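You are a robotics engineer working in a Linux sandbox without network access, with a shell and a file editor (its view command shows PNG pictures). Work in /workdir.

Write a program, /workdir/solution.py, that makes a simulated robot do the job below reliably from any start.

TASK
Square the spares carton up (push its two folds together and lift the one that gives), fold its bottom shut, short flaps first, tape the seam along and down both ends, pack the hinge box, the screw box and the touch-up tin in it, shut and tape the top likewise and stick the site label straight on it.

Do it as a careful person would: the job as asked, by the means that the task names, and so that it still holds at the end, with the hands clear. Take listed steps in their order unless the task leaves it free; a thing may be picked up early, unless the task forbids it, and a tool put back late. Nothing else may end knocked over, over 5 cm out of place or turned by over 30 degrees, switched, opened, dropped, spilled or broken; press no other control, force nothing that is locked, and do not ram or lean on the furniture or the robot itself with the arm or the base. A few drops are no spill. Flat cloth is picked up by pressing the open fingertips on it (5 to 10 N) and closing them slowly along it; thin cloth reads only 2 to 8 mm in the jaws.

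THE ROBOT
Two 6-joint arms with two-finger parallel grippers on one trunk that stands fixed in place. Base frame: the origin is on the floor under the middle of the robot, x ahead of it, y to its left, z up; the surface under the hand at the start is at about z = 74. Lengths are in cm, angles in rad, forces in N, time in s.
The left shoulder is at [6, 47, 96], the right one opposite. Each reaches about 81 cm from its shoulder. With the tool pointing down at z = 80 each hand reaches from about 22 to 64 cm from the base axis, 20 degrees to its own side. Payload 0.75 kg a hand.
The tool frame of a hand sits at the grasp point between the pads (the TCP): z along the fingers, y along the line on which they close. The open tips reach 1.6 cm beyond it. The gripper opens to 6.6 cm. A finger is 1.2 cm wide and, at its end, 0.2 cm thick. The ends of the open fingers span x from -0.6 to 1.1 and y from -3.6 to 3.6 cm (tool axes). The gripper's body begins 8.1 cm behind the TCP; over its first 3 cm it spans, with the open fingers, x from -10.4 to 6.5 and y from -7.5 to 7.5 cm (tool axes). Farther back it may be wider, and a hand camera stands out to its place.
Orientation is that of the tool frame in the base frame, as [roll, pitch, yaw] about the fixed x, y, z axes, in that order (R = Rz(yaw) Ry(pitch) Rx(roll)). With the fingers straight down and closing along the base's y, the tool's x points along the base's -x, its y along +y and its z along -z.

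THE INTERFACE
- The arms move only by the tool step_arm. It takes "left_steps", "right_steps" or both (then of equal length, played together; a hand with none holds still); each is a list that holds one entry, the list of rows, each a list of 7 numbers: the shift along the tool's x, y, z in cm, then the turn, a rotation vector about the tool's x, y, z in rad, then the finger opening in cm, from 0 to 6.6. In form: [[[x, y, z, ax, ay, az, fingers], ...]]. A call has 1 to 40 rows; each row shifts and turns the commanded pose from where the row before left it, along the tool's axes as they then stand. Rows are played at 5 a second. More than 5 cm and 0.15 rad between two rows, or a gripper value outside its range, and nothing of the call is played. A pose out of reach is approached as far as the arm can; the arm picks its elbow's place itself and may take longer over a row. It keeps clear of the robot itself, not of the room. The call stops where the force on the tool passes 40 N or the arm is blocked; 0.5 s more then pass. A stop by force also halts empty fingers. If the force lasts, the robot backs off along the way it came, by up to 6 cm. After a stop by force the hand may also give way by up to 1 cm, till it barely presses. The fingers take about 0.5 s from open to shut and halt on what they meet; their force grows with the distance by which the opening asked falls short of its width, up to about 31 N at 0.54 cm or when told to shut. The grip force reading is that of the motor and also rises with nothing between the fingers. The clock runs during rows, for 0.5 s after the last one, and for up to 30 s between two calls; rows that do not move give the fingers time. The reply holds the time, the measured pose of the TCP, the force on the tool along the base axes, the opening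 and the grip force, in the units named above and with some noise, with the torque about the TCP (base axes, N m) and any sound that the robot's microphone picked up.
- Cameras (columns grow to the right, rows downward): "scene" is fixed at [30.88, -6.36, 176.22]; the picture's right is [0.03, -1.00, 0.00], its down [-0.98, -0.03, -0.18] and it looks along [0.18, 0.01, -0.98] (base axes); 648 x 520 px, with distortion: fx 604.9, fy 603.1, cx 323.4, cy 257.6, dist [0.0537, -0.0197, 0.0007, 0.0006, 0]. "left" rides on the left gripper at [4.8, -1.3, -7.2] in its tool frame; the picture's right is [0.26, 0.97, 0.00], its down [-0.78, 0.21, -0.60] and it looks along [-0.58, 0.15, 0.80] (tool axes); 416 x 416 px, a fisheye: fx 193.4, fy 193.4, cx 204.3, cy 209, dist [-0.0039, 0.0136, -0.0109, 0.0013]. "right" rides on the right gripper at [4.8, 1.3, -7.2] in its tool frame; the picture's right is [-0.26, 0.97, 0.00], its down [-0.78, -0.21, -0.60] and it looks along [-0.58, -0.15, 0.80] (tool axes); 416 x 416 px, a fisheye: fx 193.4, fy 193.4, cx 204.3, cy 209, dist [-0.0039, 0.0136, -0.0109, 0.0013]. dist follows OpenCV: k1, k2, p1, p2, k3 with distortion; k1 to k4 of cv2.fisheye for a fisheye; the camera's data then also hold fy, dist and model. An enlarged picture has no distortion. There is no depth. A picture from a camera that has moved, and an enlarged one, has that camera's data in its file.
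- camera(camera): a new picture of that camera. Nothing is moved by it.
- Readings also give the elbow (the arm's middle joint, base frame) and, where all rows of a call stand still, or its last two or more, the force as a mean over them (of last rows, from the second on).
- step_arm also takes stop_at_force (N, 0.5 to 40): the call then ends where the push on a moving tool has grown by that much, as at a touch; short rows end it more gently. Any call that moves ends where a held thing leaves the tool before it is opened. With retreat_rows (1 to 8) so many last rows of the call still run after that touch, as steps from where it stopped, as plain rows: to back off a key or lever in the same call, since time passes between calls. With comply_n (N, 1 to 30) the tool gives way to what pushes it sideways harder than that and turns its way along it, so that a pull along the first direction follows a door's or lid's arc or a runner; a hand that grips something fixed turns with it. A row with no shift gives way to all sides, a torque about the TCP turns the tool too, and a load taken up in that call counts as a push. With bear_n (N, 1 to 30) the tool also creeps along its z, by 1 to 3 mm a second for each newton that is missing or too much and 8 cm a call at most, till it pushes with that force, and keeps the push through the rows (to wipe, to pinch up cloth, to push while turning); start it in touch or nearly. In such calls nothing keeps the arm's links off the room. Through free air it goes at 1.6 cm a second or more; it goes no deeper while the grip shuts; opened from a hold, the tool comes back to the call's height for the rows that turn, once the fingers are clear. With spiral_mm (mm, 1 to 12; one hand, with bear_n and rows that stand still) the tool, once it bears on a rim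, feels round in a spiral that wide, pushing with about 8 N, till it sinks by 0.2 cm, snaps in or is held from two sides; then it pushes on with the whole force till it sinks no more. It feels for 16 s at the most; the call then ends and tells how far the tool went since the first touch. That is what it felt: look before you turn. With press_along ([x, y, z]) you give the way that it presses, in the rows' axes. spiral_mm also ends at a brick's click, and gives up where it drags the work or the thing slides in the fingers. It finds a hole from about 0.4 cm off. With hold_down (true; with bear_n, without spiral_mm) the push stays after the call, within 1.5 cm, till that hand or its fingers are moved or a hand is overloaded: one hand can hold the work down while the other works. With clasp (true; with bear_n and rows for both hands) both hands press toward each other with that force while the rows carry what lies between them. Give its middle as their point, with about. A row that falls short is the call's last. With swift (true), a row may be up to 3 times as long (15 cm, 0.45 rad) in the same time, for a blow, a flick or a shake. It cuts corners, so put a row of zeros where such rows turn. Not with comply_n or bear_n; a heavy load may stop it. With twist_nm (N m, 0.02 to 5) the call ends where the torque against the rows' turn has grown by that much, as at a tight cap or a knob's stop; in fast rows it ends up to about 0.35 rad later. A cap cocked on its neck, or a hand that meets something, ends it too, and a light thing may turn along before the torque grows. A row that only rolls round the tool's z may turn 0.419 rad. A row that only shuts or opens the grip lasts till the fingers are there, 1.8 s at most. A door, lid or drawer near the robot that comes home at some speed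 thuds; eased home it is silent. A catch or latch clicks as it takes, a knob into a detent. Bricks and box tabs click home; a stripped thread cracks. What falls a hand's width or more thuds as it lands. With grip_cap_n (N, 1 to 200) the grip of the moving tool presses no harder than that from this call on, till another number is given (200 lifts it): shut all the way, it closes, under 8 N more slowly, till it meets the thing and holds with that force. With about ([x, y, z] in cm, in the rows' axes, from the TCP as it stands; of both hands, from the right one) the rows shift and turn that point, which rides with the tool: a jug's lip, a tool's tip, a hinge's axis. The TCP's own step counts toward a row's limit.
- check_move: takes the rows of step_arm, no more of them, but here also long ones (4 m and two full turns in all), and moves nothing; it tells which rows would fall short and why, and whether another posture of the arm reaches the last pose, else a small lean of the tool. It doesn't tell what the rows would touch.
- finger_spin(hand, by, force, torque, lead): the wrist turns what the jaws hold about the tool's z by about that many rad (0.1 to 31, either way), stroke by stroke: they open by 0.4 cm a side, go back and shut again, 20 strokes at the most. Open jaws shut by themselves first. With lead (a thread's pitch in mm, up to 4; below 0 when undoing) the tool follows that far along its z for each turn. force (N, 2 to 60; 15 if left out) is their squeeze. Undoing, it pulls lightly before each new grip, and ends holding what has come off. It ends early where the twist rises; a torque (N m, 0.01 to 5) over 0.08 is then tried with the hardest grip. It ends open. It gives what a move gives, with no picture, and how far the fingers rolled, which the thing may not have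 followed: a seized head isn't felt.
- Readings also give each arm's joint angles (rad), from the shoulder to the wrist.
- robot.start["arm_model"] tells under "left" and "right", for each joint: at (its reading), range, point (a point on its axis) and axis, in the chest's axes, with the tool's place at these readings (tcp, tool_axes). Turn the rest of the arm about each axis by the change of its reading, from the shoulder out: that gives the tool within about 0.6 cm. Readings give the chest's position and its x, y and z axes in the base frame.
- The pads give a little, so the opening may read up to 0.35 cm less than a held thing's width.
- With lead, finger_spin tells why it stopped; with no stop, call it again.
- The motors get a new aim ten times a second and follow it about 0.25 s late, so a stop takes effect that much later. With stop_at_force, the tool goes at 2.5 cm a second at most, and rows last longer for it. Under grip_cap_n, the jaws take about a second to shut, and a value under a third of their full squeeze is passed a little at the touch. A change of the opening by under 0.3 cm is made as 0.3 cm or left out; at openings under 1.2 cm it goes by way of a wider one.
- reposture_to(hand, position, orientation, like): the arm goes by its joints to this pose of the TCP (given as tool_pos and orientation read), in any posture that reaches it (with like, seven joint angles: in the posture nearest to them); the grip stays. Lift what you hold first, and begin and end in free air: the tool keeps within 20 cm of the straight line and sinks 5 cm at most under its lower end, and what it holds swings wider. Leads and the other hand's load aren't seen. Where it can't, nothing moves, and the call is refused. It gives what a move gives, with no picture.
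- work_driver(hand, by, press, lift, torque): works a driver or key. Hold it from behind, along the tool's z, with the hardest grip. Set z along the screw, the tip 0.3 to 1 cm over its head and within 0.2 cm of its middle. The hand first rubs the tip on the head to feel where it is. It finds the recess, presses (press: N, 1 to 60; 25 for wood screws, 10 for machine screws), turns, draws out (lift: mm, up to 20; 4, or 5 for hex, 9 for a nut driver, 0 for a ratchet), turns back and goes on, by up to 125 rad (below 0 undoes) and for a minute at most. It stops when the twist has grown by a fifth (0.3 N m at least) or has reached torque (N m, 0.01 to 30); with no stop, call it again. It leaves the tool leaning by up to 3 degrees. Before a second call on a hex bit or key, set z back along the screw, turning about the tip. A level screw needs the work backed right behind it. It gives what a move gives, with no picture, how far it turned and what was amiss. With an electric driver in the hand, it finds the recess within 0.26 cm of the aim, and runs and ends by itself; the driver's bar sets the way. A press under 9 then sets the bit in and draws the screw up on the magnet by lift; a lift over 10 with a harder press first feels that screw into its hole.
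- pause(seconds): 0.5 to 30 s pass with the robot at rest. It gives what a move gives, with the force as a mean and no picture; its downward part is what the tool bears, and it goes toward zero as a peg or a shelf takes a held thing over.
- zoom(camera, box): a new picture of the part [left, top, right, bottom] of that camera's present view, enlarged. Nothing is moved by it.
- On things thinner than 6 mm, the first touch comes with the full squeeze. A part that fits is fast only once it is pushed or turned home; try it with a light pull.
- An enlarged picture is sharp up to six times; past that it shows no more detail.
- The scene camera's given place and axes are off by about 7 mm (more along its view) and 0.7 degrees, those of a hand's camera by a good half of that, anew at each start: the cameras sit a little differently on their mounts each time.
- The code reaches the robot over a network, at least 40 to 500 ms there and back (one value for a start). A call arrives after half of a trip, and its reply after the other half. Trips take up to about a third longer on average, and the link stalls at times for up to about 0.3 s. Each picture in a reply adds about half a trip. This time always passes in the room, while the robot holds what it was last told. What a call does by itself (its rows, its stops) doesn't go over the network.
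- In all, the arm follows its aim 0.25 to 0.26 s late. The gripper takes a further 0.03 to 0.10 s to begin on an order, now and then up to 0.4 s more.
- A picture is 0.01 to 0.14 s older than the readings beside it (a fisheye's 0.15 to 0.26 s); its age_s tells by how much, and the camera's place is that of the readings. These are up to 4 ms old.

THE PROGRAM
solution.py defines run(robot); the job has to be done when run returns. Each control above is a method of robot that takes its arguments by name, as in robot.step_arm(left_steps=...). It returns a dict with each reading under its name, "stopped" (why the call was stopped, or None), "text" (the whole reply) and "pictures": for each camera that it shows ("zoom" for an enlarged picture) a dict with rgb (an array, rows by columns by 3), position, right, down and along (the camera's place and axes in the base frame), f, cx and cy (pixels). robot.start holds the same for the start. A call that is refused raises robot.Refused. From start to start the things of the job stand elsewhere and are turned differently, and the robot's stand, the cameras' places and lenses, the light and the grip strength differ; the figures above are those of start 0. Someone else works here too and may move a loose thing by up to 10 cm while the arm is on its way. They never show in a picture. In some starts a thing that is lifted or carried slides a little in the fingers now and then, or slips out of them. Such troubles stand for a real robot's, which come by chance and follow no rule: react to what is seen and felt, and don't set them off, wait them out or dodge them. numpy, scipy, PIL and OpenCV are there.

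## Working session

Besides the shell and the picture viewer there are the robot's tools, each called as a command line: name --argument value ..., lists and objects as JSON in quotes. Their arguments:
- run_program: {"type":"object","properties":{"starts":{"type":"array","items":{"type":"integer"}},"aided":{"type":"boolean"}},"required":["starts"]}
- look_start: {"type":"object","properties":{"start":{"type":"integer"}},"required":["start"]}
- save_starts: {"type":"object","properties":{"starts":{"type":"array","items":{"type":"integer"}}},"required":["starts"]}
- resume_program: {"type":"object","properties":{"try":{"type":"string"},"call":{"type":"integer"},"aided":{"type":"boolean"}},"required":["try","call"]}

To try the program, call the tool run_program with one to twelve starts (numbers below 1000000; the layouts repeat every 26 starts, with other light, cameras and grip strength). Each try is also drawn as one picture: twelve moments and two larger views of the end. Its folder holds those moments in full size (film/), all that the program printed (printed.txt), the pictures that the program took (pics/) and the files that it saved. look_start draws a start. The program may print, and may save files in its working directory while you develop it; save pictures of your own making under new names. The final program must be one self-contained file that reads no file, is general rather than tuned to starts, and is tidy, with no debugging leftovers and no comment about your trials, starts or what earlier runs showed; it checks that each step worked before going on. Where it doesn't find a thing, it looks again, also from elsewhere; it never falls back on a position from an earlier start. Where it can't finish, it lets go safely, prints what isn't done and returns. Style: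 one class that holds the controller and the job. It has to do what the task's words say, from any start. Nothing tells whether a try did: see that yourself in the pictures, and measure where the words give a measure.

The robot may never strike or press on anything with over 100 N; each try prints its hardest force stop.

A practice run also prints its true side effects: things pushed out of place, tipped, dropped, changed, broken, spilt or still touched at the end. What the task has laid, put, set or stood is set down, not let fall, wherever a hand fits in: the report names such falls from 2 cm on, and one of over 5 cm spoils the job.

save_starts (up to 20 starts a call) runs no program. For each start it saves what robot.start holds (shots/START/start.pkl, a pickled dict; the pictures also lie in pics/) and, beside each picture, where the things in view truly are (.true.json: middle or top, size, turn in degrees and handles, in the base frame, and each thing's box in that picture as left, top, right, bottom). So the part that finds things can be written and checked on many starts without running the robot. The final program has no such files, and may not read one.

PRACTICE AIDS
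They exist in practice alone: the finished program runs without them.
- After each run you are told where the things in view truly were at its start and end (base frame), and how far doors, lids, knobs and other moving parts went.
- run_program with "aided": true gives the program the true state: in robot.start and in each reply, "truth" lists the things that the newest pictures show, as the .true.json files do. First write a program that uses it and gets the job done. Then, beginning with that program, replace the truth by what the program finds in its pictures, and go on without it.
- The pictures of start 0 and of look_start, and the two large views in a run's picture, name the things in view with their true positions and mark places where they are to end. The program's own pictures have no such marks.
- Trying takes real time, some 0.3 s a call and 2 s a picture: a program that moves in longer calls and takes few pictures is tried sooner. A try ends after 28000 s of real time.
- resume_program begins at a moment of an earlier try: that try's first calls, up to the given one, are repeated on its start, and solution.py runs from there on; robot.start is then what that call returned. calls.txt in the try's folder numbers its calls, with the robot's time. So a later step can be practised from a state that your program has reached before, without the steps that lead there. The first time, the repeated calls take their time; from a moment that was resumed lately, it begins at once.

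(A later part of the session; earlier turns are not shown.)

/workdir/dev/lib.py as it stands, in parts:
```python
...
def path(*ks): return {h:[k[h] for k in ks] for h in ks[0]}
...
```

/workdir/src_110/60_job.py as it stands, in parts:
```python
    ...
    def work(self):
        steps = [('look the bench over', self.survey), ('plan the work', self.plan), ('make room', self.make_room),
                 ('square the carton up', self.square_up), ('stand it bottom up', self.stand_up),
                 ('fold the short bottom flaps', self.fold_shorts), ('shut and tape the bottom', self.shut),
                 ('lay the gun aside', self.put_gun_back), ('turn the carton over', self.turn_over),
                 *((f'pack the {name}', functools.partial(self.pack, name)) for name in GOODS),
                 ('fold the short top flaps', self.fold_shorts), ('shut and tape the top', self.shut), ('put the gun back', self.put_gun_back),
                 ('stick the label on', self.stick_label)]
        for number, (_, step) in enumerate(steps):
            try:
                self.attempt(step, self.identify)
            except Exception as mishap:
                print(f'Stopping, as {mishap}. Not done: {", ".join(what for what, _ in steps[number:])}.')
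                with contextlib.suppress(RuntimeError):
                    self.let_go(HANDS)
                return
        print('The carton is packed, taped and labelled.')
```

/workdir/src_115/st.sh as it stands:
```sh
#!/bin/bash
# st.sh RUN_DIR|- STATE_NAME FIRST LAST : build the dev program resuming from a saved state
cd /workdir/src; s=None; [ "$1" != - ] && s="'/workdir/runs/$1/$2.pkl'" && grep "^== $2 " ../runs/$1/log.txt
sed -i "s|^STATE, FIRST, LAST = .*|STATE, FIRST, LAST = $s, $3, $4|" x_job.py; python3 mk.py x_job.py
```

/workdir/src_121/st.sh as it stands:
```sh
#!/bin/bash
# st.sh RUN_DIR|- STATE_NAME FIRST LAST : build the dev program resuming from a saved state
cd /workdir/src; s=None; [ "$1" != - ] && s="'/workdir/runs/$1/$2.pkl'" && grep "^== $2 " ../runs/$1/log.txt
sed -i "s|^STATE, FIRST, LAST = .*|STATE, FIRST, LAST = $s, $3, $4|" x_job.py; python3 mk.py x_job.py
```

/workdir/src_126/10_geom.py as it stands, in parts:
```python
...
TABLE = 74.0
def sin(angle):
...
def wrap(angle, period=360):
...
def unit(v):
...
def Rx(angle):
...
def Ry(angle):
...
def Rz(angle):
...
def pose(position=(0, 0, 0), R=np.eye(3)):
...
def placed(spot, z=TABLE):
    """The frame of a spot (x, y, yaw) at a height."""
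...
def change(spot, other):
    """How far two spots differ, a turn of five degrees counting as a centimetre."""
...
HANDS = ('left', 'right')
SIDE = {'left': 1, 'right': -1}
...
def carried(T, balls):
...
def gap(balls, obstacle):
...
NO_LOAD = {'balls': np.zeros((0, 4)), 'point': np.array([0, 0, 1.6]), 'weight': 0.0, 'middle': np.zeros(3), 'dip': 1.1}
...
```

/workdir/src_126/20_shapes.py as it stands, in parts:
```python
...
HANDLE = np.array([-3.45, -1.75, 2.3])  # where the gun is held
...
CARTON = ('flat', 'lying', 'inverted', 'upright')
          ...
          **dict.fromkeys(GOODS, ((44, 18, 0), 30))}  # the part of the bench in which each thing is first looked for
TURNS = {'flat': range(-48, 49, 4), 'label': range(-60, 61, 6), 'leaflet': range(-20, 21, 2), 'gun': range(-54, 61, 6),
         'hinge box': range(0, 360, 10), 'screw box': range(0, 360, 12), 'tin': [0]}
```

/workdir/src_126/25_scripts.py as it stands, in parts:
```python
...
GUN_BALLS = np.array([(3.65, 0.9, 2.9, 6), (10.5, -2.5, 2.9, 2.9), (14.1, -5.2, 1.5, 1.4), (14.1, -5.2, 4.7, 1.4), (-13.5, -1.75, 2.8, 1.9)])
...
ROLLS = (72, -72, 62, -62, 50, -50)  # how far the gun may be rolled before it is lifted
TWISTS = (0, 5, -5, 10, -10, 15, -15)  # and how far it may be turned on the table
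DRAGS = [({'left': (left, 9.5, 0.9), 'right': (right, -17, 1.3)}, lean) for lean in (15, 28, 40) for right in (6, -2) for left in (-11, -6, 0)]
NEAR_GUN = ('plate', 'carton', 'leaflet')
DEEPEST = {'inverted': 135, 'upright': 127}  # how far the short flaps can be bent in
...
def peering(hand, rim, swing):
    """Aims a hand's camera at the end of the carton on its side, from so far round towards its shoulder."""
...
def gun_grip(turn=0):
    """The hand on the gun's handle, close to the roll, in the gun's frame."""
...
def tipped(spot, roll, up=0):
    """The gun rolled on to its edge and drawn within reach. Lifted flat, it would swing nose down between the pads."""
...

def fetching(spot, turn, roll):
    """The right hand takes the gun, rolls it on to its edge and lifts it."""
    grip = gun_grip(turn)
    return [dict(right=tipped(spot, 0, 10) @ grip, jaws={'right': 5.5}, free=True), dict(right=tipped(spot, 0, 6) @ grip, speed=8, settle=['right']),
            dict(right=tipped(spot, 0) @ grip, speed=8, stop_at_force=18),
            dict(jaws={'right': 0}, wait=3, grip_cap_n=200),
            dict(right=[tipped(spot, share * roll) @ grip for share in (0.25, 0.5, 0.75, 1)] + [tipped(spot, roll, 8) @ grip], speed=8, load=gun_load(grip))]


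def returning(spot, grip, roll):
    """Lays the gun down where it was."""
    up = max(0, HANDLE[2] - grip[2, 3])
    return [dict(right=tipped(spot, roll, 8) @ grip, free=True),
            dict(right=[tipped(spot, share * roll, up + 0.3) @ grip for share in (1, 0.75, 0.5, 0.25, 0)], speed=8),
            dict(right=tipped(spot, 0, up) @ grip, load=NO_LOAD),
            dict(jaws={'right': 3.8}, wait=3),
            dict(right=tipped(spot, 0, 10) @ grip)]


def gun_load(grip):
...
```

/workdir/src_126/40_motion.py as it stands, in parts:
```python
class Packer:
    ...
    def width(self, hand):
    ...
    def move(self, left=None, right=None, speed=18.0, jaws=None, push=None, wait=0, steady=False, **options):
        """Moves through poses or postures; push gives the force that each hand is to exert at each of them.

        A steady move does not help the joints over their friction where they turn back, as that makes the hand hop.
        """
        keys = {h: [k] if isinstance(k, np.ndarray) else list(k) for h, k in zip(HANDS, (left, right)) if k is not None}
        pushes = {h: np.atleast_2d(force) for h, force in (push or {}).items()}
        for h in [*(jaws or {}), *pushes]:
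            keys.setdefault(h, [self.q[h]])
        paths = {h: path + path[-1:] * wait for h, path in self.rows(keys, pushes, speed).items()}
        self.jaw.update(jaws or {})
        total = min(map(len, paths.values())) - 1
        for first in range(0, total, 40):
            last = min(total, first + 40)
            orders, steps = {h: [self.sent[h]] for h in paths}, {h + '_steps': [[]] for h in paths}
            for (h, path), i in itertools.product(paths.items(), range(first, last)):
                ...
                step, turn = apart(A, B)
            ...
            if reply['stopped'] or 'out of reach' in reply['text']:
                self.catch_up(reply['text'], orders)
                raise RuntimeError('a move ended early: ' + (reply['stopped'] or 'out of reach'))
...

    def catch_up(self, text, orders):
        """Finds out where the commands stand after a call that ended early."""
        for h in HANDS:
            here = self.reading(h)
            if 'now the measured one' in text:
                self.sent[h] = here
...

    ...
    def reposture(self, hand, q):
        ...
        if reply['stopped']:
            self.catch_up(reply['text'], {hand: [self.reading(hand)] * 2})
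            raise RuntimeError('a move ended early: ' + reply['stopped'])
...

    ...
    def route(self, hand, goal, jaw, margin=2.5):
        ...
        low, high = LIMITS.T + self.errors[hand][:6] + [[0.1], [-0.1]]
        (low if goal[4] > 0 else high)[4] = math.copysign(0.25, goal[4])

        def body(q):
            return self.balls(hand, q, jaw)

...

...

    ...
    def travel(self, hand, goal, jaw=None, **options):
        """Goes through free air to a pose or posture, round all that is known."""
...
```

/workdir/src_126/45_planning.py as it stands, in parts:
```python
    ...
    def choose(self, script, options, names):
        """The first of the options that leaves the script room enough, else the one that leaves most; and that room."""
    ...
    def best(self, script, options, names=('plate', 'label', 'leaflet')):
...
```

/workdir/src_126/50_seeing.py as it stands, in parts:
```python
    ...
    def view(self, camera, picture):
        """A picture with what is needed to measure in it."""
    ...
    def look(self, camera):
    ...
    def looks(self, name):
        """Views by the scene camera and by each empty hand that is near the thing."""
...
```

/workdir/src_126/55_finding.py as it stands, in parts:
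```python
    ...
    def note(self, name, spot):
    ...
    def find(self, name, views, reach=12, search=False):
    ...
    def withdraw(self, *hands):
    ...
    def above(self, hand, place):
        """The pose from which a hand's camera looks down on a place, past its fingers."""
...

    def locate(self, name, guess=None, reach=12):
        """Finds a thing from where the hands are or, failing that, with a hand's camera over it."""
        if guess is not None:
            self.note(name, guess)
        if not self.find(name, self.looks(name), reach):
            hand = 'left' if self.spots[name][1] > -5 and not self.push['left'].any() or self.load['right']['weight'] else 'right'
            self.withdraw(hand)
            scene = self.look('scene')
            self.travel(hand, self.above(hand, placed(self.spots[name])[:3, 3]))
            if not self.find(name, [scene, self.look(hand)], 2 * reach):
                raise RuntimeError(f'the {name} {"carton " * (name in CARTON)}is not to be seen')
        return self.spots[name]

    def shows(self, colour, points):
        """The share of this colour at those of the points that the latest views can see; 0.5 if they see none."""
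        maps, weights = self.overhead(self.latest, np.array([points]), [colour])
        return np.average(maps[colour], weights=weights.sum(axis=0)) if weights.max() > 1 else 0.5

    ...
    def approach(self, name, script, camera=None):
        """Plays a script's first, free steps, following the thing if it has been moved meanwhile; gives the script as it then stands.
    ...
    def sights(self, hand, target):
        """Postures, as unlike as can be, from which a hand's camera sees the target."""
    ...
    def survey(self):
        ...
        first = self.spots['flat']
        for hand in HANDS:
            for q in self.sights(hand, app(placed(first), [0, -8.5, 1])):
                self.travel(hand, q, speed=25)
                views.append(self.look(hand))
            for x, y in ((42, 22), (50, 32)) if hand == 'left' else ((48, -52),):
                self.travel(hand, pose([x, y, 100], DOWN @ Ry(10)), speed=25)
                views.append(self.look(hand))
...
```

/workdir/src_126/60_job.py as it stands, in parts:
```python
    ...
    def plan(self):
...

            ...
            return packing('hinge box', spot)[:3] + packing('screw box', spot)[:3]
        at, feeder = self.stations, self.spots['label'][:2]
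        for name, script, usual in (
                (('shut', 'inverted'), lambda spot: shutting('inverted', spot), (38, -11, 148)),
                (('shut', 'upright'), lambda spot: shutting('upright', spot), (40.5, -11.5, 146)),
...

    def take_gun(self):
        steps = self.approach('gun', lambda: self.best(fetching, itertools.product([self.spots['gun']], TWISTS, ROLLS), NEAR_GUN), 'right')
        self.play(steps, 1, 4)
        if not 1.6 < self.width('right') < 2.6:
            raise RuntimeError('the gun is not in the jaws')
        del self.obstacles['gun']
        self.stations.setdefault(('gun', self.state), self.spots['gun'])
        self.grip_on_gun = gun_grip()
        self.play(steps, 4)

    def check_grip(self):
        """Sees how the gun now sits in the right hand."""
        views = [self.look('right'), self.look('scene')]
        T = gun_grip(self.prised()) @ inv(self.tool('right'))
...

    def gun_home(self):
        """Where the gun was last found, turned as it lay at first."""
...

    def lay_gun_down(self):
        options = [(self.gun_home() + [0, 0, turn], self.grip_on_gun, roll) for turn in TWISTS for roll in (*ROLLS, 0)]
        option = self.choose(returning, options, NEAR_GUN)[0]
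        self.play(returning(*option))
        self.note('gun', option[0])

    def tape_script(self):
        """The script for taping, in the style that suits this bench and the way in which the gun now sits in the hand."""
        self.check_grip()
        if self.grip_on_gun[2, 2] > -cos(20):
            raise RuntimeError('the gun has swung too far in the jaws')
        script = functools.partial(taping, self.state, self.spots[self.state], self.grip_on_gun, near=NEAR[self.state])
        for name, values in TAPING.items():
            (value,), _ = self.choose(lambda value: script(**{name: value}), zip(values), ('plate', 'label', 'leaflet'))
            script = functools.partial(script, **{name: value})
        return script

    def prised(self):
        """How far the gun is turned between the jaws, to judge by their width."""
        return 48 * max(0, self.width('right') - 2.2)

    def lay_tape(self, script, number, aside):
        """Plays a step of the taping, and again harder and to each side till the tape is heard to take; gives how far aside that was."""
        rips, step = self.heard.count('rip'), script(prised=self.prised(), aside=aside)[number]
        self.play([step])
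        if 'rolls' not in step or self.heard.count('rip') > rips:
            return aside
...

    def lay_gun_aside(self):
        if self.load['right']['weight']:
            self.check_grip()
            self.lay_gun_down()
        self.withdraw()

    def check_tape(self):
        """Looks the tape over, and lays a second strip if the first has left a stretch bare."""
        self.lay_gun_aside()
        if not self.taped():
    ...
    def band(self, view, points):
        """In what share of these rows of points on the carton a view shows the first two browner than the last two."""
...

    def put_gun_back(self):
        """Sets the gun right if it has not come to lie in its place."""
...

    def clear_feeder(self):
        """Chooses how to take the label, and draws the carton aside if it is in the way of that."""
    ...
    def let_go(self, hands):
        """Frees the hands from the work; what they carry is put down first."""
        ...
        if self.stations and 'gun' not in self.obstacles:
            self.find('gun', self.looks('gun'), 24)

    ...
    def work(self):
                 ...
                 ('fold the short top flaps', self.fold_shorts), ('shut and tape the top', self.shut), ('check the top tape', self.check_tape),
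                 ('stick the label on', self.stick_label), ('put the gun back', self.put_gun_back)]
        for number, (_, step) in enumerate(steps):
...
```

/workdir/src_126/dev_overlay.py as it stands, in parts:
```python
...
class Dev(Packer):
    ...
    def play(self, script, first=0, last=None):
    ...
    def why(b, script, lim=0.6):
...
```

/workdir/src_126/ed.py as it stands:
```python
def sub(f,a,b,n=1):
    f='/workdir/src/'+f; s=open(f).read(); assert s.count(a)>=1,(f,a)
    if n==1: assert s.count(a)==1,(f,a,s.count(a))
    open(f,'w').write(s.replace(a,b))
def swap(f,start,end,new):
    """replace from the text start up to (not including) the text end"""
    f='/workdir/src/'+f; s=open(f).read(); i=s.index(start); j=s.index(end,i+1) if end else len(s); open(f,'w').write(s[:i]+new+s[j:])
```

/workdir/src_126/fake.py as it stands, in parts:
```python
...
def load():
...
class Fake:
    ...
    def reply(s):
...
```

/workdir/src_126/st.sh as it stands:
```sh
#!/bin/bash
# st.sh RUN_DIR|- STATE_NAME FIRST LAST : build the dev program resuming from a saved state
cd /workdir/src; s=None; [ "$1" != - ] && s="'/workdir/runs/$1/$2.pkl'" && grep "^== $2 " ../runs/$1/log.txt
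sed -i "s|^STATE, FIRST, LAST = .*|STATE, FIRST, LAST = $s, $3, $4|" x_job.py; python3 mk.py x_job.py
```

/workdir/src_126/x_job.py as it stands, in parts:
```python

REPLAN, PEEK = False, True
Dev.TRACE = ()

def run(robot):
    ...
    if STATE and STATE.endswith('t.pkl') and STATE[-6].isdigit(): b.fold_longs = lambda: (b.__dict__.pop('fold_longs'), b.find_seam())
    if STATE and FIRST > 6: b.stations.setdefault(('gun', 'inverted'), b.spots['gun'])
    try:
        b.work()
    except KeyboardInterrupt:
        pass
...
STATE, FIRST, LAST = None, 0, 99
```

```bash
cd /workdir/src; cat > /tmp/e1.py <<'E'
from ed import *
# motion
sub('40_motion.py', "self.catch_up(reply['text'], orders)", "self.catch_up(reply, orders)")
sub('40_motion.py', "self.catch_up(reply['text'], {hand", "self.catch_up(reply, {hand")
sub('40_motion.py', '''    def catch_up(self, text, orders):
        """Finds out where the commands stand after a call that ended early."""''', '''    def catch_up(self, reply, orders):
        """Finds out where the commands stand after a call that ended early. A stop also takes the push off an idle hand."""''')
sub('40_motion.py', "if 'now the measured one' in text:", "if 'now the measured one' in reply['text'] or reply['stopped'] and h not in orders:")
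sub('40_motion.py', '''        (low if goal[4] > 0 else high)[4] = math.copysign(0.25, goal[4])
''', '''        (low if goal[4] > 0 else high)[4] = math.copysign(0.25, goal[4])
        low[2] = min(1, start[2], goal[2]) - 0.1  # with a straight elbow, friction reads as a great force
''')
# shapes
sub('20_shapes.py', "'gun': range(-54, 61, 6),", "'gun': range(-180, 180, 6),")
# scripts
swap('25_scripts.py', 'def fetching(', 'def returning(', '''def clutching(spot, grip):
    """The right hand comes down well clear of the gun's roll, moves up to it and takes the handle."""
    def hand(up, short):
        return placed(spot, TABLE + up) @ pose(-short * X) @ grip
    return [dict(right=hand(10, 0.7), jaws={'right': 5.5}, free=True), dict(right=hand(6, 0.7), speed=8, settle=['right']),
            dict(right=[hand(1.5, 0.7), hand(0, 0)], speed=8, stop_at_force=18),
            dict(jaws={'right': 0}, wait=3, grip_cap_n=200)]


def fetching(spot, turn, roll):
    """Takes the gun, rolls it on to its edge and lifts it."""
    grip = gun_grip(turn)
    return [*clutching(spot, grip),
            dict(right=[tipped(spot, share * roll) @ grip for share in (0.25, 0.5, 0.75, 1)] + [tipped(spot, roll, 8) @ grip], speed=8, load=gun_load(grip))]


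def shunting(start, end, turn, pitch, roll):
    """Slides the gun over the table by its handle. Leaning, the hand reaches farther."""
    grip = pose(HANDLE + [-1, 0, abs(roll) / 25], Rx(roll) @ Ry(-pitch) @ Rz(turn) @ Rx(180))
    way = [placed(spot, TABLE + 0.2 + 6 * abs(sin(roll))) @ grip for spot in np.linspace(start, end, 7)]
    return [*clutching(start, grip),
            dict(right=way[0], speed=8), dict(right=way[1:], speed=8, load=dict(NO_LOAD, balls=gun_load(grip)['balls'])),
            dict(right=placed(end) @ grip, speed=8, load=NO_LOAD),
            dict(jaws={'right': 4.5}, wait=3),
            dict(right=placed(end, TABLE + 10) @ grip)]


''')
# job
sub('60_job.py', "        at, feeder = self.stations, self.spots['label'][:2]\n", "        at, feeder = self.stations, self.spots['label'][:2]\n        at['gun'] = self.spots['gun']\n")
swap('60_job.py', '    def take_gun(', '    def check_grip(', '''    def take_gun(self):
        self.set_gun_right()
        steps = self.approach('gun', lambda: self.best(fetching, itertools.product([self.spots['gun']], TWISTS, ROLLS), NEAR_GUN), 'right')
        if change(self.spots['gun'], self.stations['gun']) > 5:  # someone has given it a new place
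            self.stations['gun'] = self.spots['gun']
        self.play(steps, 1, 4)
        if not 1.6 < self.width('right') < 2.6:
            raise RuntimeError('the gun is not in the jaws')
        del self.obstacles['gun']
        self.grip_on_gun = gun_grip()
        self.play(steps, 4)

''')
swap('60_job.py', '    def gun_home(', '    def tape_script(', '''    def lay_gun_down(self):
        options = [(self.stations['gun'] + [0, 0, turn], self.grip_on_gun, roll) for turn in TWISTS for roll in (*ROLLS, 0)]
        option = self.choose(returning, options, NEAR_GUN)[0]
        self.play(returning(*option))
        self.note('gun', option[0])

    def set_gun_right(self):
        """Slides the gun back to its place if it has come to lie elsewhere; where the wrist cannot turn so far, in stages."""
        def style():
            start = self.spots['gun']
            way = np.r_[(home - start)[:2], wrap(home[2] - start[2])]
            ends = [start + way * share for share in (1, (1, 1, 0.5), (1, 1, 0), 0.5)]
            return self.choose(shunting, ((start, end, turn, *lean) for lean in LEANS for end in ends for turn in (0, 180)), NEAR_GUN)[0]
        home = self.stations['gun']
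        for _ in range(6):
            if change(self.spots['gun'], home) < 4:
                return
            self.approach('gun', lambda: shunting(*style()), 'right')
            option = style()
            self.play(shunting(*option))
            self.note('gun', option[1])
            self.withdraw('right')
            self.locate('gun')
        raise RuntimeError('the gun does not stay in its place')

''')
swap('60_job.py', '    def lay_gun_aside(', '    def check_tape(', '''    def lay_gun_aside(self):
        if self.load['right']['weight']:
            self.check_grip()
            self.lay_gun_down()
        self.withdraw()
        self.locate('gun')
        self.set_gun_right()

''')
swap('60_job.py', '    def put_gun_back(', '    def clear_feeder(', '')
sub('60_job.py', "('stick the label on', self.stick_label), ('put the gun back', self.put_gun_back)]", "('stick the label on', self.stick_label)]")
sub('60_job.py', "            self.find('gun', self.looks('gun'), 24)", "            self.locate('gun', reach=24)")
sub('60_job.py', '''        for hand in HANDS:
            self.play(self.best(peering, itertools.product([hand], [rim], (15, 30, 45, 55)), self.obstacles))
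        self.locate(self.state)
        if any(self.band(view, end * (SIDE[view['camera']], 1, 1)) < 1 for view in self.latest[:-1]):
            return False
''', '''        sights = {hand: self.choose(peering, itertools.product([hand], [rim], (15, 30, 45, 55)), self.obstacles) for hand in HANDS}
        hands = [hand for hand in HANDS if sights[hand][1] > -2]
        for hand in hands:
            self.play(peering(*sights[hand][0]))
        self.locate(self.state)
        if any(self.band(view, end * (SIDE[view['camera']], 1, 1)) < 1 for view in self.latest if view['camera'] in hands):
            return False
''')
sub('25_scripts.py', "NEAR_GUN = (", "LEANS = ((0, 0), (30, 0), (0, 20), (0, -20), (30, 25), (30, -25))  # of the hand that slides the gun: along its handle and across\nNEAR_GUN = (")
swap('55_finding.py', '    def locate(', '    def shows(', '''    def locate(self, name, guess=None, reach=12):
        """Finds a thing from where the hands are or, failing that, with a hand's camera from over it and from either side."""
        if guess is not None:
            self.note(name, guess)
        if self.find(name, self.looks(name), reach):
            return self.spots[name]
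        hand = 'left' if self.spots[name][1] > -5 and not self.push['left'].any() or self.load['right']['weight'] else 'right'
        self.withdraw(hand)
        views = [self.look('scene')]
        for step in (0 * X, 10 * X - 15 * Y, 10 * X + 15 * Y):
            self.travel(hand, self.above(hand, placed(self.spots[name])[:3, 3] + step))
            views.append(self.look(hand))
            if self.find(name, views, 2 * reach):
                return self.spots[name]
        raise RuntimeError(f'the {name} {"carton " * (name in CARTON)}is not to be seen')

''')
sub('x_job.py', "    if STATE and FIRST > 6: b.stations.setdefault(('gun', 'inverted'), b.spots['gun'])", "    if STATE and FIRST > 1: b.stations.setdefault('gun', b.stations.get(('gun', 'inverted'), b.spots['gun']))")
E
PYTHONPATH=. python3 /tmp/e1.py; grep -n "LEANS\|gun_home" *.py | cut -c1-120; sed -n 35,75p dev_overlay.py; sed -n 108,157p dev_overlay.py
```

```text
25_scripts.py:18:LEANS = ((0, 0), (30, 0), (0, 20), (0, -20), (30, 25), (30, -25))  # of the hand that slides the gun: a
60_job.py:331:            return self.choose(shunting, ((start, end, turn, *lean) for lean in LEANS for end in ends for 
    def truths(self, r):
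        for t in r.get('truth', []):
            self.things[t['name'].replace('spares carton ', '')] = dict(t, call=self.calls)

    def where(self):
        f, out = sys._getframe(2), []
        while f:
            if f.f_code.co_name not in ('call', 'move', 'travel', 'grip', 'relax', 'where', 'run', 'look', 'looks', '<listcomp>', 'wrapped', 'play', 'approach', 'withdraw', '<module>', '<lambda>') and 'solution' in f.f_code.co_filename:
                out.append(f'{f.f_code.co_name}:{f.f_lineno}')
            f = f.f_back
        return out[0] if out else ''

    def call(self, name, **k):
        self.calls += 1
        r = super().call(name, **k)
        self.truths(r)
        if name in ('camera', 'zoom'):
            for cam, p in r['pictures'].items():
                os.makedirs('dump', exist_ok=True)
                pickle.dump(dict(pic=p, src=k['camera'], now={a: v for a, v in self.now.items() if a != 'pictures'}, things=self.things, errors=self.errors,
                                 grey=self.grey, spots=self.spots, where=self.where(), calls=self.calls), open(f'dump/{self.calls:04d}_{k["camera"]}.pkl', 'wb'))
        else:
            extra = [l for l in r['text'].split('\n') if l and not l.startswith(('left_', 'right_', 'time', 'chest', 'left joints', 'right joints', 'stops so far'))]
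            if extra:
                log('  NOTE', self.calls, ' | '.join(extra)[:230])
        return r

    def play(self, script, first=0, last=None):
        w = self.why(script)
        if w and w != self.__dict__.get('script'): log('  tight', self.where(), w)
        self.script = w
        super().play(script, first, last)

    def report(self, e):
        import traceback
        log('TROUBLE', e, [(t.name, t.lineno) for t in traceback.extract_tb(getattr(e, '__traceback__', None)) if t.name not in ('attempt', 'move', 'play')])
        self.call('camera', camera='scene'); self.angles()
        self.mishaps = self.__dict__.get('mishaps', []) + [(self.number, str(e)[:30])]
        if self.mishaps.count(self.mishaps[-1]) > 2: log('FAILED repeatedly'); raise KeyboardInterrupt

    def confirm(self, colour, points, complaint):
        log('  band', view['camera'], points[0, 0, 0], *[f'{1000 * c:.0f}' if k > .4 else '-' for c, k in zip(maps['rosy'] @ (.5, .5, -.5, -.5), w)], 'w', w.min().round(1))
        return super().band(view, points)

    def why(b, script, lim=0.6):
        out = {}
        def put(k, v):
            if v < lim: out[k] = min(out.get(k, 9), round(float(v), 1))
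        post, _, _ = b.trace(script)
        for h in HANDS:
            q = None; jaw = b.jaw[h]; load = b.load[h]
            for n, st in enumerate(script):
                jaw = st.get('jaws', {}).get(h, jaw); ps = st.get(h, [])
                for T in [ps] if isinstance(ps, np.ndarray) else ps:
                    load = st.get('load', load); T = inv(footing(h, b.errors[h])) @ T
                    if st.get('free') or q is None:
                        q = post[n] if st.get('free') else b.q[h]; sg = np.sign(q[4])
                    q, r = ik_near(h, T, q); put(f'{h[0]}{n}reach', r + .3); put(f'{h[0]}{n}strength', strength(h, q, load['weight'])); m = q - b.errors[h][:6]; d = np.minimum(m - LIMITS[:, 0], LIMITS[:, 1] - m)
                    put(f'{h[0]}{n}j{d.argmin()+1}', 25 * d.min()); put(f'{h[0]}{n}sing', 4.3 * min(sg * q[4], sg * m[4]))
                    B = b.balls(h, q, jaw, load)
                    for o in FIXED:
                        if o in b.obstacles and not (o == 'gun' and any('load' in s and s['load']['weight'] > 3 for s in script)) and not (o == 'label' and any(s.get('load') is LABEL_LOAD for s in script)): g = gaps(B, b.obstacles[o]); put(f'{h[0]}{n}{o}#{g.argmin()}', g.min() + lim)
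        for n, st in enumerate(script):
            if 'passes' in st:
                for o in (*FIXED, *GOODS):
                    if o in b.obstacles: put(f'c{n}{o}', gap(np.column_stack([st['passes'], 0 * st['passes'][:, 0] + st.get('sway', 0)]), b.obstacles[o]) + lim)
            if 'rests' in st: put(f'rest{n}', st['rests'][:, 0].min() - b.edges[0] + 3.5 + lim)
        return ' '.join(f'{k}={v if k[-1] in "hg" or k[-2] == "j" else round(v - lim, 1)}' for k, v in out.items())

    def move(self, left=None, right=None, **k):
        try:
            super().move(left, right, **k)
        finally:
            out = [f'[{self.calls}] {self.where()}']
            for h, g in zip(HANDS, (left, right)):
                if g is not None or h in (k.get('jaws') or {}) or h in (k.get('push') or {}):
                    M = self.tool(h)
                    out.append(f"{h[0].upper()} p{M[:3, 3].round(1)} e{(M[:3, 3] - self.aim(h)[:3, 3]).round(1)} F{np.round(self.now[h + '_force'])} w{self.width(h)}")
            if self.load['right']['weight'] > 3 and right is not None:
                st = 'upright' if 'upright' in self.spots else 'inverted'; K = inv(placed(self.spots[st], RIM[st]))
                G = K @ self.tool('right') @ inv(self.grip_on_gun)
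                out.append(f"roller {app(G, ROLLER).round(1)} aim {app(K @ self.aim('right') @ inv(self.grip_on_gun), ROLLER).round(1)} s{math.degrees(math.atan2(-G[2, 0], -G[0, 0])):.0f}")
            log(*out)
            with open('fric.txt', 'a') as f:
                for h, g in zip(HANDS, (left, right)):
                    if g is not None:
                        m = self.motors(h); print(h[0], self.where().split(':')[0], self.calls, round(norm(self.push[h]), 1), self.load[h]['weight'], k.get('speed', 18), *m.round(3), *self.trail[h].round(2), *(1000 * (m - ik_near(h, self.sent[h], m)[0])).round(1), file=f)
        if self.where().split(':')[0] in self.TRACE:
            if self.load['right']['weight'] > 3: right is not None and self.true_roller()
            else: self.call('camera', camera='scene'); self.angles()
```

```bash
cd /workdir/src; cat > /tmp/e2.py <<'E'
from ed import *
sub('25_scripts.py', "            dict(right=[hand(1.5, 0.7), hand(0, 0)], speed=8, stop_at_force=18),\n", "            dict(right=hand(0, 0.7), speed=8, stop_at_force=18), dict(right=hand(0, 0), speed=2),\n")
sub('60_job.py', "        self.play(steps, 1, 4)\n        if not 1.6", "        self.play(steps, 1, 5)\n        if not 1.6")
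sub('60_job.py', "        self.grip_on_gun = gun_grip()\n        self.play(steps, 4)", "        self.grip_on_gun = gun_grip()\n        self.play(steps, 5)")
sub('x_job.py', "    try:\n        b.work()", "    if STATE and LOST:\n        b.now = robot.start; b.catch_up({'text': 'now the measured one'}, {}); b.jaw['right'] = 0; b.obstacles.pop('gun', None); b.let_go(LOST)\n    try:\n        b.work()")
sub('x_job.py', "REPLAN, PEEK = False, True", "REPLAN, PEEK = False, True\nLOST = ['right']")
E
PYTHONPATH=. python3 /tmp/e2.py; ./st.sh 126_start69637 13t 13 15
cat > /tmp/shunt.py <<'E'
"""feasibility of shunting over random landing poses"""
import sys,os,pickle,time,numpy as np,itertools
sys.path.insert(0,'/workdir/src'); import fake
G=fake.load(); globals().update({k:v for k,v in G.items() if not k.startswith('__')})
rng=np.random.default_rng(0)
for run in sys.argv[1:]:
    b=Dev(None,f'/workdir/runs/{run}/13t.pkl'); home=b.spots['gun'].copy(); print(run,home.round(),b.edges)
    for k in range(12):
        d=unit(rng.normal(size=2))*rng.uniform(4,20); spot=home+[*d,rng.uniform(-180,180)]; out=[spot.round()]; t=time.time()
        if gap(carried(placed(spot),GUN_BALLS),b.obstacles['carton']+b.obstacles['leaflet'])<-0.5 or spot[0]<b.edges[0]+2: continue
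        for _ in range(5):
            if change(spot,home)<4: break
            way=np.r_[(home-spot)[:2],wrap(home[2]-spot[2])]
            ends=[spot+way*s for s in (1,(1,1,.5),(1,1,0),.5)]
            o,m=b.choose(shunting,((spot,e,turn,*lean) for lean in LEANS for e in ends for turn in (0,180)),NEAR_GUN)
            out+=[o[1].round(),o[2:],round(float(m),1), b.why(shunting(*o)) if m<0 else '']; spot=o[1]
        print('  ',*[str(x)[:90] for x in out],round(time.time()-t,1))
E
python3 /tmp/shunt.py 126_start69637 126_start56971 2>&1 | sed 's/  */ /g' | cut -c1-330
```

```text
== 13t call 432 t 1097
126_start69637 [ 41. -43. 10.] (np.float64(20.75), np.float64(49.75))
 [ 45. -47. -164.] [ 41. -43. 10.] (180, 0, 0) 2.6 0.0
 [ 30. -36. 93.] [ 41. -43. 93.] (180, 30, 0) -0.0 r6gun#8=-1.4 r6gun#21=-6.2 r7gun#7=-0.8 [ 41. -43. 10.] (180, 0, 0) 4.1 0.1
 [ 33. -58. -169.] [ 41. -43. 10.] (180, 30, 25) -0.5 r2gun#9=-0.3 r3gun#9=-0.2 r6plate#23=-0.5 r6gun#25=-2.2 r6gun#5=-0.4 r6gun#21=-6.2 r7gun#6 0.1
 [ 26. -45. -106.] [ 41. -43. 10.] (0, 0, -20) 1.2 0.1
 [ 34. -48. -18.] [ 41. -43. -18.] (180, 0, 0) 0.2 [ 41. -43. 10.] (180, 0, 0) 6.3 0.1
 [ 61. -41. 183.] [ 41. -43. 10.] (180, 0, 0) -19.0 r0reach=-0.9 r0j6=-0.2 r1reach=-0.4 r1j2=-1.2 r2reach=-0.1 r2j2=-3.7 r3j2=-1.0 r5j2=-0.9 r 0.2
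 [ 28. -37. -30.] [ 41. -43. -30.] (180, 0, -20) -4.6 r2plate#17=-0.9 r3plate#17=-0.4 r6plate#25=-3.5 r6gun#22=-2.5 r6gun#21=-6.6 r7gun#4=-0.7 [ 41. -43. 10.] (180, 0, 0) 6.3 0.1
 [ 38. -31. -58.] [ 41. -43. 10.] (180, 0, 0) 1.1 0.0
 [ 33. -33. -48.] [ 41. -43. 10.] (180, 0, 0) 1.1 0.0
 [ 46. -49. 55.] [ 41. -43. 10.] (180, 0, 0) 7.0 0.0
126_start56971 [ 52. -57. 18.] (np.float64(25.25), np.float64(39.5))
 [ 65. -48. -76.] [ 52. -57. 18.] (180, 0, 0) 3.5 0.0
 [ 52. -48. -108.] [ 52. -57. 18.] (180, 0, 0) 7.9 0.0
 [ 56. -51. -143.] [ 52. -57. 18.] (180, 0, 0) 3.5 0.0
 [ 50. -63. 47.] [ 52. -57. 18.] (0, 0, 0) 7.9 0.0
 [ 58. -62. 177.] [ 52. -57. 18.] (0, 0, 0) 1.7 0.0
 [ 56. -71. 172.] [ 52. -57. 95.] (0, 0, 20) 1.8 [ 52. -57. 18.] (0, 0, 0) 7.9 0.1
 [ 62. -64. -9.] [ 52. -57. 18.] (0, 0, 0) 2.4 0.0
 [ 68. -69. 4.] [ 52. -57. 18.] (0, 30, 0) 4.4 0.0
 [ 52. -45. 121.] [ 52. -57. 18.] (0, 0, 0) 2.7 0.0
 [ 47. -72. 174.] [ 52. -57. 18.] (0, 0, 0) 7.9 0.0
 [ 60. -40. 187.] [ 52. -57. 102.] (180, 0, -20) -1.4 r2leaflet#6=-0.7 r3leaflet#5=-0.5 r6gun#21=-6.1 r7gun#8=-1.6 [ 52. -57. 18.] (0, 0, 0) 7.9 0.2
 [ 48. -38. 183.] [ 52. -57. 18.] (0, 0, 0) 1.6 0.0
```

resume_program --try "126_start69637" --call 469 --aided true

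```text
start 69637: the program ran to its end; ended at 1409 s after 94 calls; force stops 0; side effects: none; picture: runs/127_start69637/film.png
truly, at the start (base frame, cm): spares carton middle [43.4, -3.6, 74.2], turned -106.0 degrees; hinge box middle [36.6, 25.3, 75.8], turned -12.0 degrees; spares carton inside top [39.2, -2.4, 82.8], turned -106.0 degrees; screw box middle [42.5, 33.8, 75.9], turned 91.0 degrees; touch-up tin middle [32.5, 34.3, 76.0], turned -15.0 degrees; site label middle [50.5, 23.0, 81.5], turned -90.0 degrees; label feeder middle [53.1, 23.0, 77.7], turned -90.0 degrees; spares carton front bottom flap middle [34.4, -1.0, 74.2], turned to 0.0 degrees (shut 90.0, open 0.0); spares carton left bottom flap middle [35.8, 2.3, 74.9], turned to 0.0 degrees (shut 90.0, open 0.0); spares carton back bottom flap middle [29.8, -17.3, 75.2], turned to 0.0 degrees (shut 90.0, open 0.0); spares carton left wall middle [44.4, -0.2, 74.9], turned to 2.0 degrees (shut 90.0, open 0.0); spares carton back wall middle [38.8, -19.9, 75.2], turned to 178.0 degrees (shut 90.0, open 0.0); spares carton left top flap middle [53.1, -2.7, 74.9], turned to 0.0 degrees (shut 90.0, open 0.0); spares carton front top flap middle [52.5, -6.1, 74.2], turned to 0.0 degrees (shut 90.0, open 0.0); spares carton back top flap middle [47.8, -22.5, 75.2], turned to 0.0 degrees (shut 90.0, open 0.0)
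truly, at the end (base frame, cm): spares carton middle [34.8, -18.7, 79.2], turned 142.0 degrees; site label middle [50.5, 23.0, 81.5], turned -90.0 degrees; red tape gun middle [41.0, -43.0, 76.9], turned 13.0 degrees; spares carton front top flap middle [37.5, -15.3, 84.3], turned to 90.2 degrees (shut 90.0, open 0.0); spares carton left top flap middle [46.1, -16.7, 83.9], turned to 90.0 degrees (shut 90.0, open 0.0); spares carton left wall middle [49.5, -19.3, 79.2], turned to 87.9 degrees (shut 90.0, open 0.0); spares carton right top flap middle [33.9, -6.7, 83.9], turned to 90.0 degrees (shut 90.0, open 0.0); spares carton back top flap middle [42.5, -8.1, 84.3], turned to 90.3 degrees (shut 90.0, open 0.0)
truly, parts that move: spares carton front bottom flap turns from 90 (shut) to 0 (open) degrees: 0 at the start, -2.3 to 90.3 on the way, 90 at the end; spares carton left bottom flap turns from 90 (shut) to 0 (open) degrees: 0 at the start, -15.4 to 137.4 on the way, 89.7 at the end; spares carton back bottom flap turns from 90 (shut) to 0 (open) degrees: 0 at the start, -0.4 to 90.3 on the way, 90 at the end; spares carton left wall turns from 90 (shut) to 0 (open) degrees: 2 at the start, 2 to 135 on the way, 87.9 at the end; spares carton back wall turns from 90 (shut) to 0 (open) degrees: 178 at the start, 45 to 178 on the way, 92.1 at the end; spares carton left top flap turns from 90 (shut) to 0 (open) degrees: 0 at the start, 0 to 129.8 on the way, 90 at the end; spares carton front top flap turns from 90 (shut) to 0 (open) degrees: 0 at the start, -2.2 to 90.3 on the way, 90.2 at the end; spares carton back top flap turns from 90 (shut) to 0 (open) degrees: 0 at the start, -1.6 to 90.3 on the way, 90.3 at the end
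```

```bash
cd /workdir; ./c.sh 127_69637 1,200 150 | grep -v "lay_tape\|NOTE.*rip\|confirm\|seam\|cell .* 0 0 0 rip"; cd src; sed -i "s/^LOST = .*/LOST = HANDS/" x_job.py; ./st.sh 126_start30288 7 7 8
```

```text
[433] let_go R p[55.1 -67.1 96.8] e[0 0 0] F[-4 4 2] w0.0
[434] let_go R p[55.1 -67.1 96.8] e[-0 0 -0] F[-1 0 0] w2.99
[435] let_go R p[53 -68.8 101.2] e[0 0.1 0.4] F[0 -0 -4] w2.99
[436] let_go R p[30.8 -41.9 111.2] e[-0.2 0.1 -0.1] F[2 -0 1] w2.99
 find gun share [0 0.89] [49.5 -44.4 -135.5] true [49 -44.4 -136]
#### 13 shut t=1194 cpu=2 mem=127
[440] inspect R p[42.2 -18.2 109.2] e[0.3 0.1 0.1] F[-6 -6 -5] w6.61
 find upright share [0.87] [40.2 -11.6 141.6 92.5 90 90 90 90] true [40.2 -11.9 142 87.9 89.7 89.7 89.9 89.7]
== 13t call 443 t 1200
[444] tape L p[35.8 -8 86.2] e[0 -0 -0.1] F[1 0 23] w4.58
 tight set_gun_right r3gun#4=-0.1 r5gun#2=-2.0 r6gun#21=-8.7 r7gun#8=-1.2
[445] set_gun_right R p[51.8 -39.6 86.2] e[-0.2 -0.1 -0.1] F[2 0 2] w5.51
[446] set_gun_right R p[52 -39.6 82.3] e[0.1 -0.1 0] F[2 -1 3] w5.51
 find gun share [1] [49.6 -44.3 -135.4] true [49 -44.4 -136]
[448] set_gun_right R p[51.9 -39.2 86.6] e[-0 0.2 0.3] F[0 -0 -4] w5.51
[449] set_gun_right R p[51.9 -39.3 82] e[-0.1 0.1 -0.3] F[1 -0 2] w5.51
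[450] set_gun_right R p[52 -39.3 76.3] e[-0 0.1 -0] F[1 -0 2] w5.51
[451] set_gun_right R p[51.6 -39.7 76.6] e[0.1 0.2 0.3] F[7 -0 -3] w5.51
[452] set_gun_right R p[51.6 -39.8 76.7] e[0.1 0.1 0.4] F[8 2 1] w2.17
[453] set_gun_right R p[51.5 -39.7 76.7] e[0 0.1 0.2] F[6 0 -4] w2.17
[454] set_gun_right R p[37.3 -45.3 76.8] e[0.2 0.1 0.3] F[6 1 -1] w2.17
[455] set_gun_right R p[37.3 -45.4 76.8] e[0.2 0 0.5] F[-4 1 19] w2.17
[456] set_gun_right R p[37.3 -45.4 76.8] e[0.2 -0 0.5] F[-1 0 -0] w4.47
[457] set_gun_right R p[37.3 -45.4 86.5] e[0.2 0.1 0.2] F[-0 -0 -4] w4.47
[458] set_gun_right R p[30.8 -42.1 111.2] e[-0.2 -0.1 -0.1] F[2 -0 -4] w4.47
 find gun share [0.86] [41.8 -43.3 5.2] true [41.4 -43.3 4]
[462] take_gun R p[37.7 -45.2 86.4] e[-0.1 0.2 0.1] F[1 0 3] w5.48
[463] take_gun R p[37.8 -45.5 82.3] e[-0 -0.1 0] F[2 0 2] w5.48
 find gun share [0.82] [41.9 -43.3 4.7] true [41.4 -43.3 4]
[465] take_gun R p[37.9 -45.5 82.2] e[0 -0.1 -0.1] F[0 -0 1] w5.48
[466] take_gun R p[37.9 -45.4 76.4] e[0 0 0.1] F[0 0 2] w5.48
[467] take_gun R p[38.8 -45.2 76.4] e[0.2 0.1 0.1] F[-4 0 1] w5.48
[468] take_gun R p[38.9 -45.2 76.4] e[0.3 0.1 0.1] F[-3 -1 2] w2.35
[469] take_gun R p[38.8 -45 87.1] e[0.2 0.4 0.2] F[4 -2 -9] w2.2 roller [-33.1 15.6 2.6] aim [-33.3 16.1 2.4] s-14
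 slip [0.72 0.68 0.66 0.6 0.61 0.08] roller [-0.23 0 -0.7] swing 3.6
 gun in hand (age 0) centre [0.2 0.1 -0.9] handle [0.1 0.2 -0.7] pivot 1.3
 style {'near' (0, 12), 'heel': 0, 'far': (165, 0)}
[472] tape R p[41.1 -34.3 121.7] e[0 0.4 -0.3] F[4 1 -1] w2.2 roller [-0.5 7.4 40.6] aim [-0.9 7.6 41.2] s179
[474] tape R p[64.6 -29.2 88.6] e[-0.3 0.1 -1.1] F[-7 1 -0] w2.2 roller [-15.7 0.4 -6] aim [-16 -0 -5] s133
 slip [0.59 0.53 0.54 0.62 0.68 0.25] roller [-0.29 0 -2.34] swing 7.2
 gun in hand (age 0) centre [0.2 -0 0.1] handle [0.1 -0 -0.3] pivot -2.6
 style {'near' (0, 12), 'heel': 0, 'far': (165, 0)}
 cell 24 0 0 1 rip
 cell 25 0 0 6
 cell 26 0 0 12 rip
 NOTE 503 heard snap
 cell 27 0 0 12 snap
 T btf=90 ftf=90 ltf=90 rtf=90 bw=92 rw=88 | spares [34.8, -18.7, 79.2] y142.0 t90
== 14 call 506 t 1349
#### 14 check_tape t=1349 cpu=4 mem=145
 slip [0.65 0.54 0.53 0.42 0.5 0.28] roller [0.02 0 -0.06] swing -2.1
 gun in hand (age 0) centre [0.1 -0.9 -0.2] handle [-0.1 1.5 0.9] pivot 6.7
[509] lay_gun_down R p[41.5 -39.2 130.7] e[-0.5 -0.1 -0.3] F[4 4 -1] w2.2 roller [-5.9 8.1 43.5] aim [-6.2 7.8 43.8] s151
[511] lay_gun_down R p[38.3 -46.6 86.7] e[-0.3 -0.1 -0.3] F[-6 2 -2] w2.2 roller [-31.5 15.3 -1.3] aim [-31.7 15.1 -0.6] s2
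[512] lay_gun_down R p[39.1 -45.4 78] e[0.6 0.5 0.7] F[5 0 -3] w2.2 roller [-32.9 15 -5.7] aim [-33 16 -7] s-3
[513] lay_gun_down R p[38.7 -45.5 77.2] e[0.3 0.4 0.1] F[-2 1 7] w2.23
[514] lay_gun_down R p[38.5 -45.7 76.9] e[0.1 0.2 -0.1] F[1 -1 1] w3.83
[515] lay_gun_down R p[38.5 -45.6 87.1] e[0 0.3 0.1] F[-1 -1 -3] w3.83
[516] lay_gun_aside L p[31.2 52.3 111] e[-0.2 0.2 -0.2] F[4 1 3] w0.0
[517] lay_gun_aside R p[30.8 -41.7 111.2] e[-0.2 0.2 -0.1] F[0 -0 -3] w3.83
 find gun share [0.89] [41.4 -42.9 14.1] true [41 -43 13]
[520] taped L p[25.3 1.4 95.5] e[-0.4 0.1 -0.4] F[-2 4 1] w6.61
[521] taped R p[55.6 -27.1 94.1] e[-0 -0.4 -0.4] F[-10 -2 -0] w6.61
 find upright share [0.79 0.8] [40.2 -11.6 141.8 92.1 90 90 90 90] true [40.2 -11.9 142 87.9 90 90 90.2 90.3]
 band left 12.2 93 97 101 w 2.9
 band right -12.2 94 79 76 w 4.2
 band scene -11.0 112 110 109 109 110 109 107 109 111 111 112 112 113 115 114 113 115 - - - - - - w 0.0
 band left -11.0 - - - - - - - - - - - - - - - - - - - - 100 102 109 w 0.0
 band right -11.0 79 67 55 39 19 -8 -31 -46 -32 1 - - - - - - - - - - - - - w 0.0
 band scene -11.0 112 110 109 109 110 109 107 109 111 111 112 112 113 115 114 113 115 - - - - - - w 0.0
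[525] check_tape L p[31.5 52.2 110.7] e[0.1 0.1 -0.5] F[4 1 1] w6.61
[526] check_tape R p[31 -41.8 111.3] e[0 0.1 -0] F[4 -0 4] w6.61
 T btf=90 ftf=90 ltf=90 rtf=90 lw=88 | spares [34.8, -18.7, 79.2] y142.0 t90
== 15 call 526 t 1409

== 7 call 373 t 738
```

resume_program --try "126_start30288" --call 378 --aided true

```text
start 30288: the program ran to its end; ended at 1011 s after 163 calls; force stops 0; side effects: site carton back bottom is still touched; site tape gun is still touched; picture: runs/128_start30288/film.png
truly, at the start (base frame, cm): spares carton middle [45.5, -7.0, 74.2], turned -79.0 degrees; hinge box middle [51.6, 26.9, 75.8], turned 124.0 degrees; spares carton inside top [41.2, -7.8, 82.8], turned -79.0 degrees; screw box middle [42.2, 13.2, 75.9], turned -167.0 degrees; touch-up tin middle [37.6, 27.2, 76.0], turned -78.0 degrees; site label middle [64.6, 18.8, 81.5], turned -90.0 degrees; spares carton left bottom flap middle [36.0, -5.3, 74.9], turned to 0.0 degrees (shut 90.0, open 0.0); spares carton front bottom flap middle [36.3, -8.8, 74.2], turned to 0.0 degrees (shut 90.0, open 0.0); spares carton left wall middle [44.8, -3.5, 74.9], turned to 2.0 degrees (shut 90.0, open 0.0); spares carton back bottom flap middle [39.7, -25.5, 75.2], turned to 0.0 degrees (shut 90.0, open 0.0); spares carton left top flap middle [53.6, -1.7, 74.9], turned to 0.0 degrees (shut 90.0, open 0.0); spares carton back wall middle [48.9, -23.6, 75.2], turned to 178.0 degrees (shut 90.0, open 0.0); spares carton front top flap middle [54.7, -5.1, 74.2], turned to 0.0 degrees (shut 90.0, open 0.0); spares carton back top flap middle [58.1, -21.7, 75.2], turned to 0.0 degrees (shut 90.0, open 0.0); label feeder middle [67.2, 18.8, 77.7],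 turned -90.0 degrees
truly, at the end (base frame, cm): spares carton middle [33.6, -12.1, 87.6], turned -2.0 degrees; hinge box middle [51.6, 26.9, 75.8], turned 124.0 degrees; spares carton inside top [34.0, -3.5, 92.1], turned -2.0 degrees; screw box middle [39.8, 37.3, 75.9], turned -89.0 degrees; touch-up tin middle [37.6, 27.2, 76.0], turned -78.0 degrees; site label middle [64.6, 18.8, 81.5], turned -90.0 degrees; spares carton back bottom flap middle [34.0, 0.9, 92.7], turned to 90.3 degrees (shut 90.0, open 0.0); red tape gun middle [51.0, -48.2, 89.0], turned -10.0 degrees; spares carton back wall middle [34.2, 5.2, 87.6], turned to 89.4 degrees (shut 90.0, open 0.0); spares carton left bottom flap middle [26.0, -3.1, 92.3], turned to 90.0 degrees (shut 90.0, open 0.0); spares carton front bottom flap middle [33.8, -7.8, 92.7], turned to 89.6 degrees (shut 90.0, open 0.0); spares carton left wall middle [21.7, -2.9, 87.6], turned to 90.6 degrees (shut 90.0, open 0.0); spares carton right bottom flap middle [41.7, -3.9, 92.3], turned to 90.0 degrees (shut 90.0, open 0.0); spares carton back top flap middle [34.2, 5.2, 78.3], turned to -0.3 degrees (shut 90.0, open 0.0); spares carton right wall middle [46.1, -4.0, 87.6], turned to 90.6 degrees (shut 90.0, open 0.0); label feeder middle [67.2, 18.8, 77.7], turned -90.0 degrees
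truly, parts that move: spares carton left bottom flap turns from 90 (shut) to 0 (open) degrees: 0 at the start, -17.1 to 138.4 on the way, 90 at the end; spares carton front bottom flap turns from 90 (shut) to 0 (open) degrees: 0 at the start, -4 to 90.3 on the way, 89.6 at the end; spares carton left wall turns from 90 (shut) to 0 (open) degrees: 2 at the start, 2 to 135 on the way, 90.6 at the end; spares carton back bottom flap turns from 90 (shut) to 0 (open) degrees: 0 at the start, -0.5 to 90.3 on the way, 90.3 at the end; spares carton left top flap turns from 90 (shut) to 0 (open) degrees: 0 at the start, 0 to 0.5 on the way, 0.4 at the end; spares carton back wall turns from 90 (shut) to 0 (open) degrees: 178 at the start, 45 to 178 on the way, 89.4 at the end; spares carton front top flap turns from 90 (shut) to 0 (open) degrees: 0 at the start, -2.9 to 4.1 on the way, 1.5 at the end; spares carton back top flap turns from 90 (shut) to 0 (open) degrees: 0 at the start, -2.3 to 4.5 on the way, -0.3 at the end
```

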